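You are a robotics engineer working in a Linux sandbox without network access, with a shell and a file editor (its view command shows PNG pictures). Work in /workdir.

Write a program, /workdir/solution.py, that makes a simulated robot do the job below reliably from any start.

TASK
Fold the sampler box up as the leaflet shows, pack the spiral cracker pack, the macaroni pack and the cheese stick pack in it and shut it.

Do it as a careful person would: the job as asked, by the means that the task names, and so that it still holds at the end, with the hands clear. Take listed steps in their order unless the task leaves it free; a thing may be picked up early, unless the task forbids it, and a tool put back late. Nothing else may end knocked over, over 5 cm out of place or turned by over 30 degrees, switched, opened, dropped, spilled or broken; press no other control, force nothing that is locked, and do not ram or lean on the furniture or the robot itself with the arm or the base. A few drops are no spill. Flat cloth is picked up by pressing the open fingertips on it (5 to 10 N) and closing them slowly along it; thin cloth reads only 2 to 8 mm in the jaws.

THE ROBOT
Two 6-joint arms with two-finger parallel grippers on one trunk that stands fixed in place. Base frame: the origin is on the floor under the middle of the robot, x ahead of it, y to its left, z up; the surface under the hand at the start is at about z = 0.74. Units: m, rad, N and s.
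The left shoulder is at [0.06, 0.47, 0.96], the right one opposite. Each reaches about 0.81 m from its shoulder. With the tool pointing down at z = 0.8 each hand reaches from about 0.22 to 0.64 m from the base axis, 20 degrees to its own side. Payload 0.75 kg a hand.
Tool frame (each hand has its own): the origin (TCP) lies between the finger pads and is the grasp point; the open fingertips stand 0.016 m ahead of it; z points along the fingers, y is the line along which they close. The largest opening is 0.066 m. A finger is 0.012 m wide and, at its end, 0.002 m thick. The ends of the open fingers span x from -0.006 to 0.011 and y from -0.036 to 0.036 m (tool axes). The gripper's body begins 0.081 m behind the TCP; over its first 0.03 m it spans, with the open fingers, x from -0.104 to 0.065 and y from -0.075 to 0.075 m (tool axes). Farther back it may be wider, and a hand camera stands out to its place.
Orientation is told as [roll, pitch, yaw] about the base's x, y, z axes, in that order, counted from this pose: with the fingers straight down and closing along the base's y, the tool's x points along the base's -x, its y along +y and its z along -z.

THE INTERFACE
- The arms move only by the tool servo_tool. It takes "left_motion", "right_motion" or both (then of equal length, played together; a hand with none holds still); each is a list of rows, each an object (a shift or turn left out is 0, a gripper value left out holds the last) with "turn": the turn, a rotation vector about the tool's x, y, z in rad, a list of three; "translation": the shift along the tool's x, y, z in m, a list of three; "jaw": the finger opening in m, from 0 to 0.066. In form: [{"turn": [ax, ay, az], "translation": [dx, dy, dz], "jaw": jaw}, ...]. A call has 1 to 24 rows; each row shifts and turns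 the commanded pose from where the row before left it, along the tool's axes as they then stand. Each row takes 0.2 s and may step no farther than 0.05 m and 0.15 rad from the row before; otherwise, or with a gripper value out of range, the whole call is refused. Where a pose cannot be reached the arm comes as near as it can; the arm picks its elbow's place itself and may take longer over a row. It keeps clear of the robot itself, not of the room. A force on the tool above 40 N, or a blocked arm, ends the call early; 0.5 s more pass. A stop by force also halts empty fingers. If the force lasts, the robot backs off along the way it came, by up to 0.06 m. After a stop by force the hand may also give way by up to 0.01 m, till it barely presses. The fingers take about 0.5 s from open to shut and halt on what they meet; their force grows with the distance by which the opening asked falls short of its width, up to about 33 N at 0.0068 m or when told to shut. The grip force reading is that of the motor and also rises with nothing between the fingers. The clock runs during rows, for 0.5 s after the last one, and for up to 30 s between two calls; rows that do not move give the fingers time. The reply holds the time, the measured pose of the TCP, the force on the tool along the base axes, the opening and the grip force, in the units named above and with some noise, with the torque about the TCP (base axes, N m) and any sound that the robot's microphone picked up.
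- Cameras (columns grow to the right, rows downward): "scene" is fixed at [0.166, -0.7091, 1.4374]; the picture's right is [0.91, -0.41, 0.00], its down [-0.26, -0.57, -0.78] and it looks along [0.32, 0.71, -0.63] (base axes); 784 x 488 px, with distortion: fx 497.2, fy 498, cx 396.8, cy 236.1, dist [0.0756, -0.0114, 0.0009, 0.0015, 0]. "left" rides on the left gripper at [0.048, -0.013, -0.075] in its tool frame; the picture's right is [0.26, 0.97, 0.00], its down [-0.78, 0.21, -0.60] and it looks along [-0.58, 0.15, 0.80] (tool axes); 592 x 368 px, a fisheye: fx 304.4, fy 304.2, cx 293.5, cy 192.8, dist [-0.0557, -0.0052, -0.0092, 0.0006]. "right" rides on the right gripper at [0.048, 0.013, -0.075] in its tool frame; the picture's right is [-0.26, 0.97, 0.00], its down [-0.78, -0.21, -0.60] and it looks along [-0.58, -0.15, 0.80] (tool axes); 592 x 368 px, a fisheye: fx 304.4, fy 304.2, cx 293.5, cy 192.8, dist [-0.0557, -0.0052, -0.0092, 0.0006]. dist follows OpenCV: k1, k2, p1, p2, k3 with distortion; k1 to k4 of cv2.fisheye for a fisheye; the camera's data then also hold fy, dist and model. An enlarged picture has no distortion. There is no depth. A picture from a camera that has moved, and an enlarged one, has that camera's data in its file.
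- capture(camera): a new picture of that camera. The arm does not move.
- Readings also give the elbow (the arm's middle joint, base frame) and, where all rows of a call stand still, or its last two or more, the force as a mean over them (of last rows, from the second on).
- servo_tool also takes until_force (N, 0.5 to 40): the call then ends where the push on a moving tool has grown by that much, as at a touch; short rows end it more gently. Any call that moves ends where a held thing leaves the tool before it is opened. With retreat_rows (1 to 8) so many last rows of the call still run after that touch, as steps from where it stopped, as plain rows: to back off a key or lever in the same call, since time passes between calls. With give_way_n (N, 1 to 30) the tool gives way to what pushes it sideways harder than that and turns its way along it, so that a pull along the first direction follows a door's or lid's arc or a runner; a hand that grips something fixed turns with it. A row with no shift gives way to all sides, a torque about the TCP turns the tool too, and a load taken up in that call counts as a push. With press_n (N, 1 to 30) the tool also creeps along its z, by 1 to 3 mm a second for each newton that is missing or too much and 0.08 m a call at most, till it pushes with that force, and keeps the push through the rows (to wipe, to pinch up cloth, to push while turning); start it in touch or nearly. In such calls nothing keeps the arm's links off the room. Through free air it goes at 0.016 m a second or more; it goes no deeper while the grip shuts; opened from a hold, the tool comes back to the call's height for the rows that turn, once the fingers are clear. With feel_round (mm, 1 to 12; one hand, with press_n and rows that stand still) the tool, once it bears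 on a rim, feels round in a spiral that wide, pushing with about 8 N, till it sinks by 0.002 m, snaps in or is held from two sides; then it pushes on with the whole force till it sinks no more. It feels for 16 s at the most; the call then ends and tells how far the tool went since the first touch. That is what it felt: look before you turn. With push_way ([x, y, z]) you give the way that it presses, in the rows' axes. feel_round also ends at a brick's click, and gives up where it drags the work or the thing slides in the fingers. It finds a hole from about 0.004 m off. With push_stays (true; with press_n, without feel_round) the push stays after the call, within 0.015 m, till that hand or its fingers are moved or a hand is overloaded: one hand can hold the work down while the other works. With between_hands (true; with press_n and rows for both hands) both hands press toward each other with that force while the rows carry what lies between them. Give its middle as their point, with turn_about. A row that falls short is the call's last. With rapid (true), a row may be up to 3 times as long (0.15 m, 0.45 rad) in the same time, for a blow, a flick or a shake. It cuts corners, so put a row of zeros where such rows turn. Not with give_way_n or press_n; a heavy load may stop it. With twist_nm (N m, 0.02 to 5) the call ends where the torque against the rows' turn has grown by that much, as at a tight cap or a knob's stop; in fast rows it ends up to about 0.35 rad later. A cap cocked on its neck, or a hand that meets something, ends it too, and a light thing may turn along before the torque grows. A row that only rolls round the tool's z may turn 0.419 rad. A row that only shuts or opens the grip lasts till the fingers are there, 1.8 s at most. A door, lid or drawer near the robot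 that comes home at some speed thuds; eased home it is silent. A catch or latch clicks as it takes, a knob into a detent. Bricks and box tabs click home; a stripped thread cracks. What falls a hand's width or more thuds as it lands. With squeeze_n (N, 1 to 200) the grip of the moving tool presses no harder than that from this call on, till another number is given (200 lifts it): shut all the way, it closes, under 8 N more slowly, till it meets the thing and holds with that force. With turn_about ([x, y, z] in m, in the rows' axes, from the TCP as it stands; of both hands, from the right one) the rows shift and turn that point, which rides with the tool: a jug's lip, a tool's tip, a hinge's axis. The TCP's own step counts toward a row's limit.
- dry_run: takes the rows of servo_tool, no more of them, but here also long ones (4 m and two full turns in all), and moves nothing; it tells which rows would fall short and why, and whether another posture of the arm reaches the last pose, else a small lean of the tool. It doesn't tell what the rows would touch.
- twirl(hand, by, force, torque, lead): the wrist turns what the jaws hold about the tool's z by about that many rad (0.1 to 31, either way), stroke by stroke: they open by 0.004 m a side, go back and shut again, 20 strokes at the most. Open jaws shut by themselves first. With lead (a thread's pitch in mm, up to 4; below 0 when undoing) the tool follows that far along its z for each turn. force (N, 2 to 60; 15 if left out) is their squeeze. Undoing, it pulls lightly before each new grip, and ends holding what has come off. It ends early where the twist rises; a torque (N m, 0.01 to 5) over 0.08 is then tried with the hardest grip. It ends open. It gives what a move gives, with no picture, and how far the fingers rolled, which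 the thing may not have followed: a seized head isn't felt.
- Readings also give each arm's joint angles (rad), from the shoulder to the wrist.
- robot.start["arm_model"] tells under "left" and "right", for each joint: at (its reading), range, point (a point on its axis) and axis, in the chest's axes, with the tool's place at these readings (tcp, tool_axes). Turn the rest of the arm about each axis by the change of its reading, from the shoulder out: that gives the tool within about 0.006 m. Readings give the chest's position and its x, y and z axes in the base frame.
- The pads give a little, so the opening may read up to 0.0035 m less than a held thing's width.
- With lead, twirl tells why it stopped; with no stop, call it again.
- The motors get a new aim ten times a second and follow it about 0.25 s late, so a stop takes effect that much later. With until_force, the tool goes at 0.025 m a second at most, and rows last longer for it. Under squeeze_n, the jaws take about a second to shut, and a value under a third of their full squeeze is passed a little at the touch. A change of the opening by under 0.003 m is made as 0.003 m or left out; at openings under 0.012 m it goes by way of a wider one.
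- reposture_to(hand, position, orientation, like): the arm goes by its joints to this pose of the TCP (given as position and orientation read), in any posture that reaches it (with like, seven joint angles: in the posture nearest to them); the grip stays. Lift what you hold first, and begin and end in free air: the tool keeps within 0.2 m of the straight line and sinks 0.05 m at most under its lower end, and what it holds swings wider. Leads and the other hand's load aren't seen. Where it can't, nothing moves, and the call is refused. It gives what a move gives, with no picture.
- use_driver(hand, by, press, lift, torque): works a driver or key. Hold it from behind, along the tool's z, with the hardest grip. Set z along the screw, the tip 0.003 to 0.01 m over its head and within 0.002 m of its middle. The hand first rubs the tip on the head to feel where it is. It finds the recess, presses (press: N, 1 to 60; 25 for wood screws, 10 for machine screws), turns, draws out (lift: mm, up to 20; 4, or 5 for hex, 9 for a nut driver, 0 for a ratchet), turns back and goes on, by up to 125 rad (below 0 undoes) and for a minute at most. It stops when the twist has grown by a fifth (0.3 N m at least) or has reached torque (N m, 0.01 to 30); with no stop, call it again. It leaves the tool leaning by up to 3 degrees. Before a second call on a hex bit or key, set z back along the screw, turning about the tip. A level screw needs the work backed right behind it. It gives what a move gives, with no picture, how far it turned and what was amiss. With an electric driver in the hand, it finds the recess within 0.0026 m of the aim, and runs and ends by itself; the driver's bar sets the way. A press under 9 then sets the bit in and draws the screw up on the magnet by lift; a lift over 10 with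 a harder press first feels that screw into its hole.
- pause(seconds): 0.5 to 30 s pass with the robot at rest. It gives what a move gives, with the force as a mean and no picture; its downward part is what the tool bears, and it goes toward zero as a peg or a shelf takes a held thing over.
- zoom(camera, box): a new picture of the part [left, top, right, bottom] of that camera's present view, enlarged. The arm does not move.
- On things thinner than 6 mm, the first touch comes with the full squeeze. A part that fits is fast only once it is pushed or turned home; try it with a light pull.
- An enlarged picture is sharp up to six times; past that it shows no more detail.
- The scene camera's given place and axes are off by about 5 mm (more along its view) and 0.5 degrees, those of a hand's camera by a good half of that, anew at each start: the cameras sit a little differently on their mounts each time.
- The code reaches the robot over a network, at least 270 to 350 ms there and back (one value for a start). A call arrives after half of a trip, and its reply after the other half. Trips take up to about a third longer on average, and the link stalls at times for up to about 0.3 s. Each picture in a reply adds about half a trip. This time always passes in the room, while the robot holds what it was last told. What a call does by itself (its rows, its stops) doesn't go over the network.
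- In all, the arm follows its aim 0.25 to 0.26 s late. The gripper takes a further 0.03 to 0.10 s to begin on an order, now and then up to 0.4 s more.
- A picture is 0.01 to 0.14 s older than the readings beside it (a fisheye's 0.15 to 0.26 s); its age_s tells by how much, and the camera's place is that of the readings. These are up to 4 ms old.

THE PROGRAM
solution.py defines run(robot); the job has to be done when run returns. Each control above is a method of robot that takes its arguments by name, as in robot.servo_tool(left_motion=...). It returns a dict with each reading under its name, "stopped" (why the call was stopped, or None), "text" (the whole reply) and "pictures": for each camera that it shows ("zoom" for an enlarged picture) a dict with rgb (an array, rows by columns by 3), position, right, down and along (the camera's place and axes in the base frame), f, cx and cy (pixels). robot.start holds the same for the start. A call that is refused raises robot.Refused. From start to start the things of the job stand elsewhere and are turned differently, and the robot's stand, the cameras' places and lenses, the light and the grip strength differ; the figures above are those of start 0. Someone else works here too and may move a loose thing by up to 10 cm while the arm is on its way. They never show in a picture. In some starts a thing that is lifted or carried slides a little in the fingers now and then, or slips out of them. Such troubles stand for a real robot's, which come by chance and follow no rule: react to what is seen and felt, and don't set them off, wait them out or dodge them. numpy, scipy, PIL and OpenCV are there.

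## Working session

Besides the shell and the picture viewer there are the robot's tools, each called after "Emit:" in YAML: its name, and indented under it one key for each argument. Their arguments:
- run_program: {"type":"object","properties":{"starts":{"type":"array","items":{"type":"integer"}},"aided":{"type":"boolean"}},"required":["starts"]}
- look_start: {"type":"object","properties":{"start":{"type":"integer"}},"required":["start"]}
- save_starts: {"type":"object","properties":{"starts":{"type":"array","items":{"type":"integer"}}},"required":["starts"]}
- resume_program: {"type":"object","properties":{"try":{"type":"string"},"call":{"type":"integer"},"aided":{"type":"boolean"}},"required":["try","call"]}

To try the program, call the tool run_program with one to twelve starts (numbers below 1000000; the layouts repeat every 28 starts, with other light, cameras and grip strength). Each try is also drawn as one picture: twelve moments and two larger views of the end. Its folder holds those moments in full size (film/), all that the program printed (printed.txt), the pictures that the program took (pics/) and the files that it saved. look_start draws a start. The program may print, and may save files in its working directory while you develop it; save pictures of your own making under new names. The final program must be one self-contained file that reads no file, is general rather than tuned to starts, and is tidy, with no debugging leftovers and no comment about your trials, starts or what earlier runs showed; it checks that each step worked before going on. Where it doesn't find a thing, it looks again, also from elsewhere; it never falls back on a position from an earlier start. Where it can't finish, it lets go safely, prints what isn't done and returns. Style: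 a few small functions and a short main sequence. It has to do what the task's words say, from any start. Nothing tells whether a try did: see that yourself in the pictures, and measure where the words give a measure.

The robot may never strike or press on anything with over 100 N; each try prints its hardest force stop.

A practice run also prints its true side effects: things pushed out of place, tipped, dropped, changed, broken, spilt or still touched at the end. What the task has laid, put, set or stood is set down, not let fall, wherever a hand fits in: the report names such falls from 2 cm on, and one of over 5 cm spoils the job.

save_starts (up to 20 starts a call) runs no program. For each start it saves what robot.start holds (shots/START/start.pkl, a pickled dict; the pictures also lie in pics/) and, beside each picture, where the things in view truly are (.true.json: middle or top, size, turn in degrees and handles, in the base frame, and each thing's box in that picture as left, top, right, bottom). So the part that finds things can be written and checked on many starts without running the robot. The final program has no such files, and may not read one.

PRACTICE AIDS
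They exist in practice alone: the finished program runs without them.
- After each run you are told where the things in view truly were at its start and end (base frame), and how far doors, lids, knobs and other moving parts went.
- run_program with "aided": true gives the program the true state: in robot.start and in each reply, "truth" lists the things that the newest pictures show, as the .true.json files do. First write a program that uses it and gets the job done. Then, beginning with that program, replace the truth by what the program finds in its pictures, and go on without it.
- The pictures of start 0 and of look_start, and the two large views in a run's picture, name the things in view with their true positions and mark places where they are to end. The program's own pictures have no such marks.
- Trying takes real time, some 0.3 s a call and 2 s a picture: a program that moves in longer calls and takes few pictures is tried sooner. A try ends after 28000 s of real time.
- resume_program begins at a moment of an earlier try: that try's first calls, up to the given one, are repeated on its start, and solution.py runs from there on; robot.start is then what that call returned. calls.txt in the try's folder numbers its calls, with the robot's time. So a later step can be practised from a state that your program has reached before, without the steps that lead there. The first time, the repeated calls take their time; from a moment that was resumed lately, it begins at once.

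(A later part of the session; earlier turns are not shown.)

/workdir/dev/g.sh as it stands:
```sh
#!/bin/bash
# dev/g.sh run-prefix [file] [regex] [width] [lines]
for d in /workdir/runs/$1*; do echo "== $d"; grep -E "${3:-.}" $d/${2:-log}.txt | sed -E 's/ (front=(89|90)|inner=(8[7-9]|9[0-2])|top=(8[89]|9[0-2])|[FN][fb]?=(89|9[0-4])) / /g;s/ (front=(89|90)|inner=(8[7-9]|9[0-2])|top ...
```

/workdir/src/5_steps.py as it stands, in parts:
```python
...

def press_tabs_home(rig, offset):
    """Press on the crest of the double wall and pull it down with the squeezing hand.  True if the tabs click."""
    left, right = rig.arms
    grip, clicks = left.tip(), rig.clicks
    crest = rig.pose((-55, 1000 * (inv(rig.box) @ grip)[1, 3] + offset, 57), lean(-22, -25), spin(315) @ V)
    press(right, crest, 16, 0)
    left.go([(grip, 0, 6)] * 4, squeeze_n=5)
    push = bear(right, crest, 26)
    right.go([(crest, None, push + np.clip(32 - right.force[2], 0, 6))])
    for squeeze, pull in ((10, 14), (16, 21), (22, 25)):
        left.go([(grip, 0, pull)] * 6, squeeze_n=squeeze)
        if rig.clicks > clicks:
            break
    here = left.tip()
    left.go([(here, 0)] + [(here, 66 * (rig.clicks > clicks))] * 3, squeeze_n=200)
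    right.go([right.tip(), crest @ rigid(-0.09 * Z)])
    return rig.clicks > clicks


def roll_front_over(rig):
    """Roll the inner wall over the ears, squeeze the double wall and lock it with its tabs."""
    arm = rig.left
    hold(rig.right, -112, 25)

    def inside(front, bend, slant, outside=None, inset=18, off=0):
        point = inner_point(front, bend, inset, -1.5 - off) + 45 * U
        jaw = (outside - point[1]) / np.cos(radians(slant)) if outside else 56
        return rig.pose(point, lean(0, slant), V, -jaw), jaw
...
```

Emit:
resume_program:
  try: "runs/056_start0"
  call: 285
  aided: true

```text
start 0: the program ran to its end; ended at 1170 s after 242 calls; force stops 0; side effects: none; picture: runs/060_start0/film.png
truly, at the start (base frame, m): sampler box middle [0.502, 0.015, 0.741], turned 178.0 degrees; spiral cracker pack middle [0.637, 0.355, 0.754], turned -7.0 degrees; sampler box inside top [0.502, 0.014, 0.743], turned 178.0 degrees; macaroni pack middle [0.499, 0.334, 0.754], turned 33.0 degrees; cheese stick pack middle [0.508, -0.405, 0.754], turned -83.0 degrees; sampler box right back ear middle [0.387, -0.088, 0.741], turned to 0.0 degrees (shut 90.0, open 0.0); sampler box right lid wing middle [0.395, -0.194, 0.741], turned to 0.0 degrees (shut 90.0, open 0.0); sampler box right side middle [0.39, 0.018, 0.741], turned to 0.0 degrees (shut 90.0, open 0.0); sampler box inner wall middle [0.506, 0.18, 0.741], turned to -0.0 degrees (shut 90.0, open 0.0); sampler box right front ear middle [0.393, 0.126, 0.741], turned to -0.0 degrees (shut 90.0, open 0.0); sampler box wall top middle [0.506, 0.152, 0.741], turned to -0.0 degrees (shut 90.0, open 0.0); sampler box back wall middle [0.499, -0.092, 0.741], turned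 to -0.0 degrees (shut 90.0, open 0.0); sampler box front wall middle [0.505, 0.123, 0.741], turned to -0.0 degrees (shut 90.0, open 0.0); sampler box lid middle [0.496, -0.194, 0.741], turned to 0.0 degrees (shut 90.0, open 0.0); sampler box lid flap middle [0.494, -0.291, 0.741], turned to 0.0 degrees (shut 90.0, open 0.0); sampler box leaflet middle [0.689, -0.097, 0.89], turned -91.0 degrees
truly, at the end (base frame, m): sampler box middle [0.365, 0.004, 0.741], turned 179.0 degrees; spiral cracker pack middle [0.637, 0.355, 0.754], turned -7.0 degrees; sampler box inside top [0.365, 0.003, 0.743], turned 179.0 degrees; macaroni pack middle [0.499, 0.334, 0.754], turned 33.0 degrees; cheese stick pack middle [0.508, -0.405, 0.754], turned -83.0 degrees; sampler box lid flap middle [0.361, -0.297, 0.763], turned to 38.0 degrees (shut 90.0, open 0.0); sampler box right lid wing middle [0.26, -0.206, 0.747], turned to 0.4 degrees (shut 90.0, open 0.0); sampler box lid middle [0.362, -0.205, 0.747], turned to -1.4 degrees (shut 90.0, open 0.0); sampler box left lid wing middle [0.464, -0.21, 0.747], turned to 0.7 degrees (shut 90.0, open 0.0); sampler box wall top middle [0.366, 0.083, 0.792], turned to 92.7 degrees (shut 90.0, open 0.0); sampler box back wall middle [0.364, -0.103, 0.743], turned to 3.2 degrees (shut 90.0, open 0.0); sampler box right back ear middle [0.306, -0.072, 0.767], turned to 91.6 degrees (shut 90.0, open 0.0); sampler box front wall middle [0.366, 0.086, 0.767], turned to 89.5 degrees (shut 90.0, open 0.0); sampler box inner wall middle [0.366, 0.079, 0.767], turned to 86.5 degrees (shut 90.0, open 0.0); sampler box left back ear middle [0.422, -0.074, 0.767], turned to 91.9 degrees (shut 90.0, open 0.0); sampler box left front ear middle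 [0.423, 0.082, 0.767], turned to 89.6 degrees (shut 90.0, open 0.0)
truly, parts that move: sampler box right back ear turns from 90 (shut) to 0 (open) degrees: 0 at the start, 0 to 93.1 on the way, 91.6 at the end; sampler box right lid wing turns from 90 (shut) to 0 (open) degrees: 0 at the start, 0 to 0.5 on the way, 0.4 at the end; sampler box right side turns from 90 (shut) to 0 (open) degrees: 0 at the start, 0 to 91.9 on the way, 89.7 at the end; sampler box inner wall turns from 90 (shut) to 0 (open) degrees: -0 at the start, -0 to 132.5 on the way, 86.5 at the end; sampler box right front ear turns from 90 (shut) to 0 (open) degrees: -0 at the start, -0 to 94.1 on the way, 89.6 at the end; sampler box wall top turns from 90 (shut) to 0 (open) degrees: -0 at the start, -0 to 98.8 on the way, 92.7 at the end; sampler box back wall turns from 90 (shut) to 0 (open) degrees: -0 at the start, -1.4 to 16.7 on the way, 3.2 at the end; sampler box front wall turns from 90 (shut) to 0 (open) degrees: -0 at the start, -0 to 90.7 on the way, 89.5 at the end
stopped the fingers missed the flap
```

```bash
cd /workdir; dev/g.sh 060; awk '/TROUB/{p=1} /^10 /{p=0} p' runs/060*/moves.txt | grep -E "rfo|roll_fr|press_tabs" | grep -v "settle\|travel\|fit" | head -24 | sed -E 's/roll_front_over/rfo/g;s/press_tabs_home/pth/;s/ (F|N|Fb|Nb|Ff|Nf)=9[0-5]//g' | cut -c1-150
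```

```text
== /workdir/runs/060_start0
9 roll inner wall over @285 t=665 real=1 Fb=93 front=49 inner=31 (393,36,0.1)
 fit 287 locate:789<roll_front_over ok (395,35,-0.1) err [2.6 -1. -0.2] 
 TROUBLE 298 tabs do not click home roll_front_over:1320 | Nf=90 front=52 inner=74
 fit 303 inspect:781<<module> ok (394,28,0.3) err [-0.7 -1.5 -0.1] front=49/52 top=36?/32 inner=75?/74
 TROUBLE 360 tabs do not click home roll_front_over:1320 | N=88 Nf=88 front=52 top=50 inner=67
 fit 365 inspect:774<<module> FAIL (396,30,0.4) err [17.8 -34.7 -8.3] 
 fit 365 inspect:781<<module> ok (378,65,8.7) err [-0. -0.4 -0. ] front=48?/52 top=32?/50 inner=75?/67
 fit 392 inspect:774<check ok (376,62,9.7) err [-4.1 -2. 0.8] 
 fit 392 inspect:781<check ok (380,64,9.0) err [-0.1 -0.2 0. ] front=89/90
10 fold back wall and flap @392 t=885 real=193 Fb=92 top=93 inner=86 (380,64,8.9)
 fit 415 locate:789<break_in FAIL (390,36,2.6) err [1.4 -0.6 -0.2] 
 fit 422 locate:789<break_in FAIL (389,37,2.8) err [0. 0. -0.] 
 TROUBLE 426 fingers missed flap grip_card:917<take_as_handle:1056<fold_back_and_flap:1334 | Fb=92 top=93 inner=86 flap=68
 fit 437 inspect:774<<module> FAIL (389,37,2.8) err [12.1 25. 3.6] 
 fit 437 inspect:781<<module> ok (377,13,-0.7) err [0.5 0.7 0.1] flap=52?/-
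 fit 441 locate:789<drag FAIL (377,13,-0.7) err [0.5 0.7 0. ] 
 fit 452 locate:789<stand_up FAIL (387,29,0.7) err [-1.7 -0.5 0.1] 
 TROUBLE 458 fingers missed flap grip_card:917<take_as_handle:1056<fold_back_and_flap:1334 | Fb=92 top=93 inner=86 back=2 lid=-2 flap=70
 fit 469 inspect:774<<module> FAIL (389,30,0.7) err [15.1 28. 2.2] 
 fit 469 inspect:781<<module> ok (373,1,-1.4) err [-0.4 -0.8 0.2] flap=51?/-
 fit 473 locate:789<drag FAIL (373,1,-1.4) err [-0.4 -0.8 0.1] 
 fit 484 locate:789<stand_up FAIL (384,28,1.0) err [-1.8 0.3 0.1] 
 TROUBLE 489 fingers missed flap grip_card:917<take_as_handle:1056<fold_back_and_flap:1334 | Fb=92 top=93 inner=86 back=3 lid=-2 flap=68
 fit 500 inspect:774<<module> FAIL (386,28,1.0) err [13.1 26. 2.2] 
 fit 500 inspect:781<<module> ok (372,2,-1.4) err [-0.3 -0.1 -0.2] flap=51?/-
 fit 504 locate:789<drag FAIL (372,2,-1.4) err [-0.3 -0.1 -0.1] 
 fit 515 locate:789<stand_up FAIL (386,29,1.6) err [-0.3 -0.8 0.3] 
 TROUBLE 518 fingers missed flap grip_card:917<take_as_handle:1056<fold_back_and_flap:1334 | Fb=92 top=93 inner=86 back=2 lid=-2 flap=70
STOPPED 527 fingers missed flap
  TROUBLE 298 the tabs do not click home rfo:1320 | front=52 inner=74
311 rfo:1307<traced l[52 55 63] e[7 -13 23] F[1 -3 18] w34.8 g0 | front=82 top=49 inner=83 (400,27,-1.6) 
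312 rfo:1309<traced l[52 65 47] e[7 -14 27] F[-4 2 19] w0.0 g27 | front=91 top=89 inner=62 (400,27,-1.7) 
313 rfo:1312<traced l[51 64 49] e[-0 -1 2] F[2 -0 3] w0.0 g26 | front=91 top=73 inner=74 (400,27,-1.7) 
314 lift:878<rfo r[-1 -116 92] e[-1 -0 -3] F[0 0 -2] w43.8 g0 | front=91 top=70 inner=75 (401,26,-2.0) 
316 press:901<pth r[-60 60 58] e[-5 1 -6] F[-0 0 2] w0.0 g26 | front=91 top=67 inner=76 (401,25,-2.0) 
321 pth:1273<press_tabs_home l[52 62 50] e[1 -0 0] F[-4 5 8] w0.0 g27 | front=90 top=68 inner=81 (401,24,-2.3) 
322 bear:890<pth r[-56 51 40] e[-1 -9 -17] F[-0 0 21] w0.0 g26 | front=90 top=68 inner=81 (401,24,-2.3) 
323 bear:895<pth r[-56 50 38] e[-1 -9 -19] F[-1 -3 25] w0.0 g26 | front=90 top=68 inner=81 (401,24,-2.3) 
324 pth:1275<press_tabs_home r[-57 51 39] e[-2 -9 -18] F[-3 -6 31] w0.0 g26 | front=90 top=68 inner=81 (401,24,-2.3) 
325 pth:1277<press_tabs_home l[52 62 50] e[1 0 -0] F[0 2 22] w0.0 g26 | front=90 top=72 inner=78 (401,24,-2.3) 
326 pth:1277<press_tabs_home l[52 62 46] e[1 0 -4] F[6 -4 32] w0.0 g27 | front=90 top=98 inner=55 (401,24,-2.3) 
327 pth:1277<press_tabs_home l[52 62 46] e[1 -0 -4] F[4 -2 37] w0.0 g26 | front=90 top=99 inner=54 (401,24,-2.3) 
328 pth:1281<press_tabs_home l[52 60 51] e[-0 -3 5] F[-3 4 2] w0.0 g26 | N=88 front=90 top=72 inner=73 (400,24,-2.2) 
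329 pth:1282<press_tabs_home r[-85 23 137] e[1 -1 3] F[3 6 -2] w0.0 g25 | N=88 Nf=89 front=87 top=67 inner=76 (401,20,-2.9) 
331 press:901<pth r[-51 54 69] e[4 0 5] F[1 1 1] w0.0 g26 | N=88 Nf=89 front=87 top=64 inner=76 (401,20,-3.1) 
335 pth:1273<press_tabs_home l[54 58 50] e[1 -1 -1] F[-5 6 8] w0.0 g26 | N=88 front=88 top=71 inner=80 (401,19,-3.3) 
336 bear:890<pth r[-58 46 40] e[-3 -8 -17] F[1 1 19] w0.0 g26 | N=88 Nf=89 front=88 top=74 inner=77 (401,19,-3.3) 
337 bear:895<pth r[-59 45 39] e[-4 -8 -18] F[1 1 30] w0.0 g25 | N=88 front=88 top=74 inner=77 (401,19,-3.2) 
338 pth:1275<press_tabs_home r[-58 46 39] e[-3 -8 -18] F[0 0 33] w0.0 g26 | N=88 front=88 top=74 inner=77 (401,19,-3.2) 
339 pth:1277<press_tabs_home l[54 58 49] e[1 -1 -3] F[6 -4 21] w0.0 g27 | N=89 Nf=89 front=88 top=84 inner=68 (401,19,-3.2) 
340 pth:1277<press_tabs_home l[54 58 48] e[1 -1 -4] F[-0 0 27] w0.0 g26 | N=89 front=88 top=88 inner=65 (401,19,-3.2) 
341 pth:1277<press_tabs_home l[53 57 47] e[-0 -2 -4] F[-0 0 31] w0.0 g26 | front=89 top=97 inner=56 (401,19,-3.2) 
342 pth:1281<press_tabs_home l[53 56 51] e[-0 -1 4] F[-4 4 -1] w0.0 g26 | front=89 top=68 inner=71 (401,19,-3.2) 
```

```bash
cd /workdir && ls && ls dev src && wc -l src/* && cat dev/extra.py && cat src/1_model.py src/2_robot.py
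```

```text
dev
pics
runs
shots
solution.py
src
start0
dev:
L.py
b.sh
col.py
core.py
e1.py
e2.py
e3.py
extra.py
fa.sh
fake.py
fake2.py
g.sh
hooks.py
l.sh
lib0.py
lib1.py
m.py
mk.sh
reach.py
rect.py
steps.py
steps_054.py
sub.py
t1.py
t10.py
t11.py
t12.py
t2.py
t3.py
t4.py
t5.py
t6.py
t7.py
t8.py
t9.py

src:
1_model.py
2_robot.py
3_vision.py
4_moves.py
5_steps.py
  188 src/1_model.py
  267 src/2_robot.py
  289 src/3_vision.py
  314 src/4_moves.py
  417 src/5_steps.py
 1475 total
_pth = press_tabs_home; _cnt = [0]
def press_tabs_home(rig, offset):
    _cnt[0] += 1
    if _cnt[0] <= 3: rig.pause(2); return False
    return _pth(rig, offset)
"""Fold the sampler box up as its leaflet shows, pack the three snack packs in it and shut it.

Poses are 4x4 matrices in metres; a hand's pose is that of its fingertips.  Points on the box and jaw openings
are in millimetres and crease angles in degrees.  In the box's frame u runs across it, away from the robot,
v toward its front wall and z up.

Card springs back to about 0.6 of the angle it was held at, so every wall is bent well past upright.  The lid has
no catch: its flap is left springy and holds it shut from inside the front wall.
"""
import cv2
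import numpy as np
from numpy import radians
from numpy.linalg import inv, norm
from scipy.spatial.distance import cdist
from scipy.spatial.transform import Rotation

TABLE = 0.74
TIP = 0.016
U, V, Z = np.eye(3)
DOWN = np.diag([-1.0, 1.0, -1.0])


class Trouble(Exception):
    """A step did not come out as it should."""


def require(condition, trouble):
    if not condition:
        raise Trouble(trouble)


# ---------------------------------------------------------------------------------------------- geometry

def vec(*values):
    return np.array(values, float)


def unit(v):
    return v / norm(v)


def polar(degrees):
    return vec(np.cos(radians(degrees)), np.sin(radians(degrees)))


def rotation(turn):
    return cv2.Rodrigues(np.asarray(turn, float))[0]


def spin(degrees):
    return rotation(Z * radians(degrees))


def lean(u=0, v=0):
    """The fingers' direction when the wrist leans by these angles toward +u and +v."""
    return unit(vec(-np.tan(radians(u)), -np.tan(radians(v)), -1))


def axes(z, y):
    y = unit(y - z * (y @ z))
    return np.column_stack([np.cross(y, z), y, z])


def rigid(position, R=np.eye(3)):
    T = np.eye(4)
    T[:3, :3], T[:3, 3] = R, position
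    return T


def about(point, turn):
    R = rotation(turn)
    return rigid(point - R @ point, R)


def apply(T, points):
    return np.asarray(points) @ T[:3, :3].T + T[:3, 3]


def gap(T, S):
    """The shift and turn that lead from pose S to pose T."""
    return np.r_[T[:3, 3] - S[:3, 3], Rotation.from_matrix(T[:3, :3] @ S[:3, :3].T).as_rotvec()]


def nudge(T, step):
    return rigid(T[:3, 3] + step[:3], rotation(step[3:]) @ T[:3, :3])


def moved(T, z, along=vec(0, 0, 0)):
    """Pose T raised by z and shifted by along, in millimetres."""
    return rigid(T[:3, 3] + (along + z * Z) / 1000, T[:3, :3])


def lying(place, height=0.0):
    """The pose of a thing that lies on the table at place = (x, y, yaw in radians)."""
    return rigid(vec(place[0], place[1], TABLE + height), rotation(Z * place[2]))


def grid(*ranges):
    return np.stack(np.meshgrid(*ranges, indexing='ij'), -1).astype(float)


# ---------------------------------------------------------------------------------------------- the things

def mirrored(outline):
    return [(-u, v) for u, v in outline[::-1]]


def symmetric(half):
    return half + mirrored(half)


SIDE = [(86.5, -78.4), (138, -78.4), (138, 78.4), (86.5, 78.4)]
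FRONT_EAR = [(89.5, 78.4), (136.1, 78.4), (136.1, 117.3), (126, 138), (89.5, 138)]
BACK_EAR = [(89.5, -137), (126, -137), (136.1, -117), (136.1, -78.4), (89.5, -78.4)]
WING = [(82.6, -279.3), (125.3, -262.8), (125.3, -186.3), (119, -173.3), (112, -161.2), (103, -149.8),
        (91, -140.6), (82.6, -139.5)]
INNER = [(83.3, 139.5), (80.4, 188.4), (64, 188.4), (63, 191.4), (31, 191.4), (30, 188.4)]
PANELS = {  # parent, a point on the crease, the crease's axis, counter-clockwise outline on the flat blank
    'base': (None, (0, 0), (1, 0), symmetric([(86.5, -81.5), (86.5, 81.5)])),
    'far side': ('base', (86.5, 0), (0, -1), SIDE),
    'near side': ('base', (-86.5, 0), (0, 1), mirrored(SIDE)),
    'far front ear': ('far side', (0, 78.4), (1, 0), FRONT_EAR),
    'near front ear': ('near side', (0, 78.4), (1, 0), mirrored(FRONT_EAR)),
    'far back ear': ('far side', (0, -78.4), (-1, 0), BACK_EAR),
    'near back ear': ('near side', (0, -78.4), (-1, 0), mirrored(BACK_EAR)),
    'front wall': ('base', (0, 81.5), (1, 0), symmetric([(86.5, 81.5), (86.5, 132.5)])),
    'wall top': ('front wall', (0, 132.5), (1, 0), symmetric([(83.3, 132.5), (83.3, 139.5)])),
    'inner wall': ('wall top', (0, 139.5), (1, 0), symmetric(INNER)),
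    'back wall': ('base', (0, -81.5), (-1, 0), symmetric([(86.5, -132.5), (86.5, -81.5)])),
    'lid': ('back wall', (0, -132.5), (-1, 0), symmetric([(82.6, -286), (82.6, -132.5)])),
    'far wing': ('lid', (82, 0), (0, -1), WING),
    'near wing': ('lid', (-82, 0), (0, 1), mirrored(WING)),
    'flap': ('lid', (0, -285.6), (-1, 0), symmetric([(65.5, -328.5), (77.4, -286)])),
}
OUTWARD = {'far': 1, 'near': -1}
WORK_X, WORK_Y = 0.387, 0.034  # where both hands reach every crease
PACK_V = -12
LABELS = {'spiral cracker pack': 0, 'macaroni pack': 1, 'cheese stick pack': 2}
PACK_POINTS = grid(np.linspace(-19, 19, 3), np.linspace(-52, 52, 7), [0, 28]).reshape(-1, 3) / 1000


def chain(name):
    """A panel and the panels that it hangs on."""
    return [name] + chain(PANELS[name][0]) if name else []


def folded(name, angles):
    """The transform that takes a panel's points from the flat blank to the folded box."""
    parent, point, axis, _ = PANELS[name]
    if parent is None:
        return np.eye(4)
    return folded(parent, angles) @ about(vec(*point, 1.5), vec(*axis, 0) * radians(angles.get(name, 0)))


def panel_point(name, angles, *point):
    return apply(folded(name, angles), vec(*point))


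def rim(outline, spacing=5):
    """Points all round an outline with their outward normals, and which of them lie clear of its corners."""
    points, normals, clear = [], [], []
    for a, b in zip(np.array(outline), np.roll(outline, -1, 0)):
        length, (tu, tv) = norm(b - a), unit(b - a)
        for d in np.linspace(0, length, int(length / spacing) + 1, endpoint=False):
            points.append((a[0] + tu * d, a[1] + tv * d, 0))
            normals.append((tv, -tu, 0))
            clear.append(3 < d < length - 3)
    return np.array(points), np.array(normals), np.array(clear)


RIMS = {name: rim(panel[3]) for name, panel in PANELS.items()}


def panel_pose(place, angles, name):
    """The transform from a panel's points on the flat blank (mm) to the room (m)."""
    return lying(place) @ np.diag([0.001, 0.001, 0.001, 1]) @ folded(name, angles)


def box_points(place, angles):
    """Points spread over all panels."""
    spread = []
    for name, (points, _, _) in RIMS.items():
        middle = points.mean(0)
        rings = [middle + (points[::every] - middle) * size for size, every in ((1, 2), (0.7, 4), (0.35, 8))]
        spread.append(apply(panel_pose(place, angles, name), np.vstack(rings) + 3 * Z))
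    return np.vstack(spread)


# ---------------------------------------------------------------------------------------------- the robot

STIFFNESS = vec(90, 165, 185, 60, 135, 28)
STICTION = vec(4.2, 10.8, 8.7, 4, 3, 5) / 1000
JOINTS = [0, 1, 3, 4, 5, 6]
HAND_BODY = [((-22, -75, -125), (22, 75, -91)), ((20, -30, -112), (66, 30, -80)),
             ((-108, -25, -160), (0, 25, -107)), ((-32, -30, -230), (32, 30, -125))]
HELD_PACK = ((-60, -22, -20), (60, 22, 22))
BLOCK_POINTS = grid([0, 0.5, 1], np.linspace(0, 1, 5), [0, 1]).reshape(-1, 3)


class Arm:
    """One arm: its kinematics, corrected by calibration, and its moves."""

    def __init__(self, rig, name, start):
        model, chest = start['arm_model'][name], np.array(start['chest position'])
        self.rig, self.name, self.side = rig, name, 1 if name == 'left' else -1
        self.zero = np.array(model['at'])[JOINTS]
        self.limits = (np.array(model['range'])[JOINTS] + (0.05, -0.05)).T
        self.limits[0, 2] = 0.3  # the elbow stays bent
        self.points = np.array(model['point'])[JOINTS] + chest
        self.axes = np.array([unit(np.array(model['axis'][j])) for j in JOINTS])
        self.tool = rigid(model['tcp'] + chest, Rotation.from_matrix(np.transpose(model['tool_axes'])).as_matrix())
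        self.errors = np.zeros(18)  # joint offsets, the pose of the arm's foot, the pose of its camera
        self.holds, self.loaded = None, False
        self.read(start)
        self.restart()

    @property
    def other(self):
        return self.rig.right if self.side > 0 else self.rig.left

    def read(self, reply):
        value = lambda key: reply[f'{self.name}_{key}']
        self.q = np.array(value('joint angles'))[JOINTS]
        self.reading = rigid(value('position'), Rotation.from_euler('xyz', value('orientation')).as_matrix() @ DOWN)
        self.force = np.array(reply.get(f'{self.name}_mean force', value('ft_force')))
        self.width, self.grip = 1000 * value('gripper_width'), value('grasp_force')

    def restart(self):
        """Take the present readings as the commanded state."""
        self.command, self.sent, self.aim = self.reading, self.q, self.q
        self.push, self.bias, self.heading = np.zeros(3), np.zeros(6), np.zeros(6)

    def forward(self, q, errors=None):
        """The TCP's pose and the joints' axes and points: as read, or with errors as they truly are."""
        R, t, joint_axes, joint_points = np.eye(3), np.zeros(3), [], []
        if errors is not None:
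            q, R = q + errors[:6], rotation(errors[9:12])
            t = self.points[1] - R @ self.points[1] + errors[6:9]
        for axis, point, angle in zip(self.axes, self.points, q - self.zero):
            joint_axes.append(R @ axis)
            joint_points.append(R @ point + t)
            turn = rotation(axis * angle)
            t, R = t + R @ (point - turn @ point), R @ turn
        return rigid(t, R) @ self.tool, np.array(joint_axes), np.array(joint_points)

    def tip(self, q=None):
        return self.forward(self.q if q is None else q, self.errors)[0] @ rigid(TIP * Z)

    def inverse(self, T, q, weight=0.2):
        """Joint angles near q for the fingertip pose T, and the shift and turn by which they miss it."""
        weights = np.repeat([1, weight], 3)
        for _ in range(40):
            S, joint_axes, joint_points = self.forward(q, self.errors)
            tip = apply(S, TIP * Z)
            miss = np.r_[T[:3, 3] - tip, cv2.Rodrigues(T[:3, :3] @ S[:3, :3].T)[0].ravel()]
            J = (np.c_[np.cross(joint_axes, tip - joint_points), joint_axes] * weights).T
            solve = lambda J: np.linalg.solve(J.T @ J + 2e-5 * np.eye(6), J.T @ (miss * weights))
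            step = solve(J)
            step = solve(J * ~((q <= self.limits[0]) & (step < 0) | (q >= self.limits[1]) & (step > 0)))
            if np.abs(step).max() < 2e-4:
                break
            q = np.clip(q + step * min(1, 0.4 / np.abs(step).max()), *self.limits)
        return q, miss

    def posture(self, T):
        """Joint angles for T with the wrist unflipped, or None."""
        if norm(apply(T, -0.2 * Z) - self.points[1]) < 0.66:
            for roll in (0, -2, 2):
                q, miss = self.inverse(T, vec(0.7, 0.6, 1.4, 0, 0.9, roll))
                if norm(miss) < 0.003 and q[4] > 0:
                    return q
        return None

    def at_ease(self, T, room=0.012, jaw=66, things=None):
        """Joint angles for T if it lies well within reach and has that much room, or None."""
        q = self.posture(T)
        if q is None or q[2] < 0.45 or q[4] < 0.3 or abs(q[3]) > 1.5 or abs(q[5]) > 2.8:
            return None
        return q if self.clearance(q, jaw, things) > room else None

    def blocks(self, jaw):
        """Low and high corners of blocks that enclose the hand, in the fingertips' frame."""
        blocks = HAND_BODY + [HELD_PACK] * self.loaded
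        for depth in (10, 30, 50, 70, 90):
            x, y = min(5 + 0.27 * depth, 25), jaw / 2 + min(2 + 0.4 * depth, 26)
            blocks.append(((-x, -y, -depth), (x, y, min(0, 20 - depth))))
        return np.array(blocks) / 1000

    def body(self, q, jaw):
        """Points on the hand, points along the forearm, and a function for the hand's distance from points."""
        T, _, joints = self.forward(q, self.errors)
        T = T @ rigid(TIP * Z)
        low, high = self.blocks(jaw).transpose(1, 0, 2)

        def distance(points):
            local = apply(inv(T), points)[:, None]
            return norm(np.maximum(0, np.maximum(low - local, local - high)), axis=2).min()

        hand = apply(T, (low[:, None] + BLOCK_POINTS * (high - low)[:, None]).reshape(-1, 3))
        return hand, np.linspace(joints[2], joints[4], 8), distance

    def clearance(self, q, jaw=66, things=None):
        """The arm's distance from the room, the robot's stand, the other arm and, if given, the table and things."""
        hand, forearm, distance = self.body(q, jaw)
        other_hand, other_forearm, other_distance = self.other.body(self.other.q, self.other.width)
        gaps = [self.rig.room(hand).min(), self.rig.room(forearm).min() - 0.04,
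                np.maximum(hand[:, 0] - 0.185, hand[:, 2] - 0.84).min(),
                distance(other_hand) - 0.008, other_distance(hand) - 0.008,
                distance(other_forearm) - 0.043, other_distance(forearm) - 0.043,
                norm(forearm[:, None] - other_forearm, axis=2).min() - 0.078]
        if things is not None:
            gaps += [distance(things), hand[:, 2].min() - TABLE - 0.02]
        return min(gaps)

    def between(self, start, end):
        """Joint rows from start to end, each short enough for one row of servo_tool."""
        count = 1
        while True:
            rows = np.linspace(start, end, count + 1)
            poses = [self.forward(q)[0] for q in rows]
            steps = np.array([gap(a, b) for a, b in zip(poses, poses[1:])])
            excess = max(norm(steps[:, :3], axis=1).max() / 0.032, norm(steps[:, 3:], axis=1).max() / 0.115,
                         np.abs(end - start).max() / count / 0.2)
            if excess <= 1:
                return list(rows[1:])
            count = max(count + 1, int(count * excess))

    def plan(self, way, step=28):
        """Joint rows along straight lines through way points: a pose, (pose, jaw) or (pose, jaw, force).

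        The force, a vector or a number for straight down, is made by aiming the soft joints beyond the pose.
        """
        q, S, push, rows = self.aim, self.tip(self.aim), self.push, []
        for point in way:
            T, jaw, force = (point, None, 0) if isinstance(point, np.ndarray) else (*point, 0)[:3]
            force, leg = -force * Z if np.isscalar(force) else force, gap(T, S)
            count = int(np.ceil(max(1, norm(leg[:3]) * 1000 / step, norm(leg[3:]) / 0.11, norm(force - push) / 10)))
            for share in np.arange(1, count + 1) / count:
                pose = nudge(S, leg * share)
                q, miss = self.inverse(pose, q, 0.04)
                require(norm(miss[3:]) < 0.15, f'a pose is out of the {self.name} arm\'s reach')
                _, joint_axes, joint_points = self.forward(q, self.errors)
                torques = np.cross(joint_axes, pose[:3, 3] - joint_points) @ (push + (force - push) * share)
                rows.append((q + self.bias + torques / STIFFNESS, jaw))
            S, push = T, force
        self.aim, self.push = q, push
        return rows

    def row(self, q, jaw):
        """The servo_tool row to q, overshot by each joint's friction."""
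        self.heading = np.clip(self.heading + (q - self.sent) / 0.002, -1, 1)
        T = self.forward(q + STICTION * self.heading)[0]
        step = gap(inv(self.command) @ T, np.eye(4))
        step /= max(1, norm(step[:3]) / 0.049, norm(step[3:]) / 0.148)
        self.command, self.sent = self.command @ nudge(np.eye(4), step), q
        row = {'translation': step[:3].tolist(), 'turn': step[3:].tolist()}
        return row if jaw is None else {**row, 'jaw': float(jaw) / 1000}

    def go(self, way, step=28, **options):
        self.rig.play({self: self.plan(way, step)}, **options)

    def travel(self, T, jaw=None):
        """Move through free air to T, by that one of a few routes which keeps best clear of everything."""
        end, things, up, routes = self.posture(T), self.rig.things(), vec(0, -0.35, 0.2, 0, 0.15, 0), []
        require(end is not None, f'a pose is out of the {self.name} arm\'s reach')
        for via in ([], [(self.aim + end) / 2 + 0.6 * up], *([self.aim + k * up, end + k * up] for k in (0.6, 1.3, 2))):
            corners = [self.aim, *via, end]
            rows = sum((self.between(a, b) for a, b in zip(corners, corners[1:])), [])
            risk = sum(max(0, 0.02 - self.clearance(q, max(self.width, jaw or 0), things)) ** 2 for q in rows[:-1])
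            routes.append((risk + 2e-6 * len(rows), rows))
            if risk < 1e-5:
                break
        rows = min(routes, key=lambda route: route[0])[1]
        self.aim, self.push = end, np.zeros(3)
        self.rig.play({self: [(q + self.bias, jaw) for q in rows + rows[-1:]]})

    def settle(self, within=1.2):
        """Correct the command till the readings agree with the aim."""
        for _ in range(3):
            miss = gap(self.tip(self.aim), self.tip())
            if norm(miss[:3]) * 1000 < within and norm(miss[3:]) < 0.015:
                break
            change = 0.8 * np.clip(self.aim - self.q, -0.04, 0.04)
            self.bias = self.bias + change
            self.rig.play({self: [(self.sent + change, None)]})


class Rig:
    """The robot and what it knows of the table, the box and the packs."""

    def __init__(self, robot):
        self.robot, self.clicks = robot, 0
        self.left, self.right = self.arms = [Arm(self, name, robot.start) for name in ('left', 'right')]
        self.colours = {}  # the table's colour in each camera
        self.edge = self.ends = self.leaflet = None  # the table's near edge and ends; the leaflet's foot and ends
        self.place, self.angles, self.disturbed = None, dict.fromkeys(PANELS, 0.0), set()
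        self.packs = {}

    @property
    def box(self):
        return lying(self.place)

    def pose(self, point, z, y, jaw=0):
        """The hand pose in the box's frame that has the finger on the +y side at point."""
        R = axes(z, y)
        return self.box @ rigid((vec(*point) - R[:, 1] * jaw / 2) / 1000, R)

    def disturb(self, expected):
        """Note the angles at which creases should now come to rest; they count as unknown till they are seen."""
        self.angles.update(expected)
        self.disturbed.update(expected)

    def things(self):
        return np.vstack([box_points(self.place, self.angles)] + [apply(T, PACK_POINTS) for T in self.packs.values()])

    def room(self, points):
        """How far points lie from the leaflet and from the wall behind the table."""
        x, y, z = points.T
        foot, right, left = self.leaflet
        sheet = np.maximum(foot - 0.005 + 0.25 * np.minimum(z - TABLE, 0.35) - x, np.maximum(y - left, right - y))
        return np.minimum(sheet, self.edge + 0.435 - x)

    def take(self, reply):
        self.clicks += reply['text'].count('click')
        for arm in self.arms:
            arm.read(reply)
        return reply

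    def pause(self, seconds):
        self.take(self.robot.pause(seconds=seconds))

    def play(self, plans, **options):
        """Send each arm's joint rows, together."""
        rows = {}
        for arm, plan in plans.items():
            starts = [arm.sent] + [q for q, _ in plan]
            rows[arm] = [(p, jaw) for start, (q, jaw) in zip(starts, plan) for p in arm.between(start, q)]
        count = max(map(len, rows.values()))
        rows = {arm: plan + plan[-1:] * (count - len(plan)) for arm, plan in rows.items()}
        for first in range(0, count, 24):
            motion = {f'{arm.name}_motion': [arm.row(*r) for r in plan[first:first + 24]] for arm, plan in rows.items()}
            reply = self.take(self.robot.servo_tool(**motion, **options))
            stopped = reply['stopped']
            if stopped and 'left the tool' in stopped:
                done = first + int(stopped.split('row ')[1].split()[0]) - 1
                rest = {arm: rows[arm][done:] if arm in rows else [(arm.sent, None)] for arm in self.arms}
                for arm in self.arms:
                    arm.command, arm.sent = arm.reading, arm.q
                return self.play(rest, **options)
            if stopped or 'short' in reply['text']:
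                for arm in self.arms if stopped else rows:
                    arm.restart()
                raise Trouble(stopped or 'an arm fell short of its pose')
```

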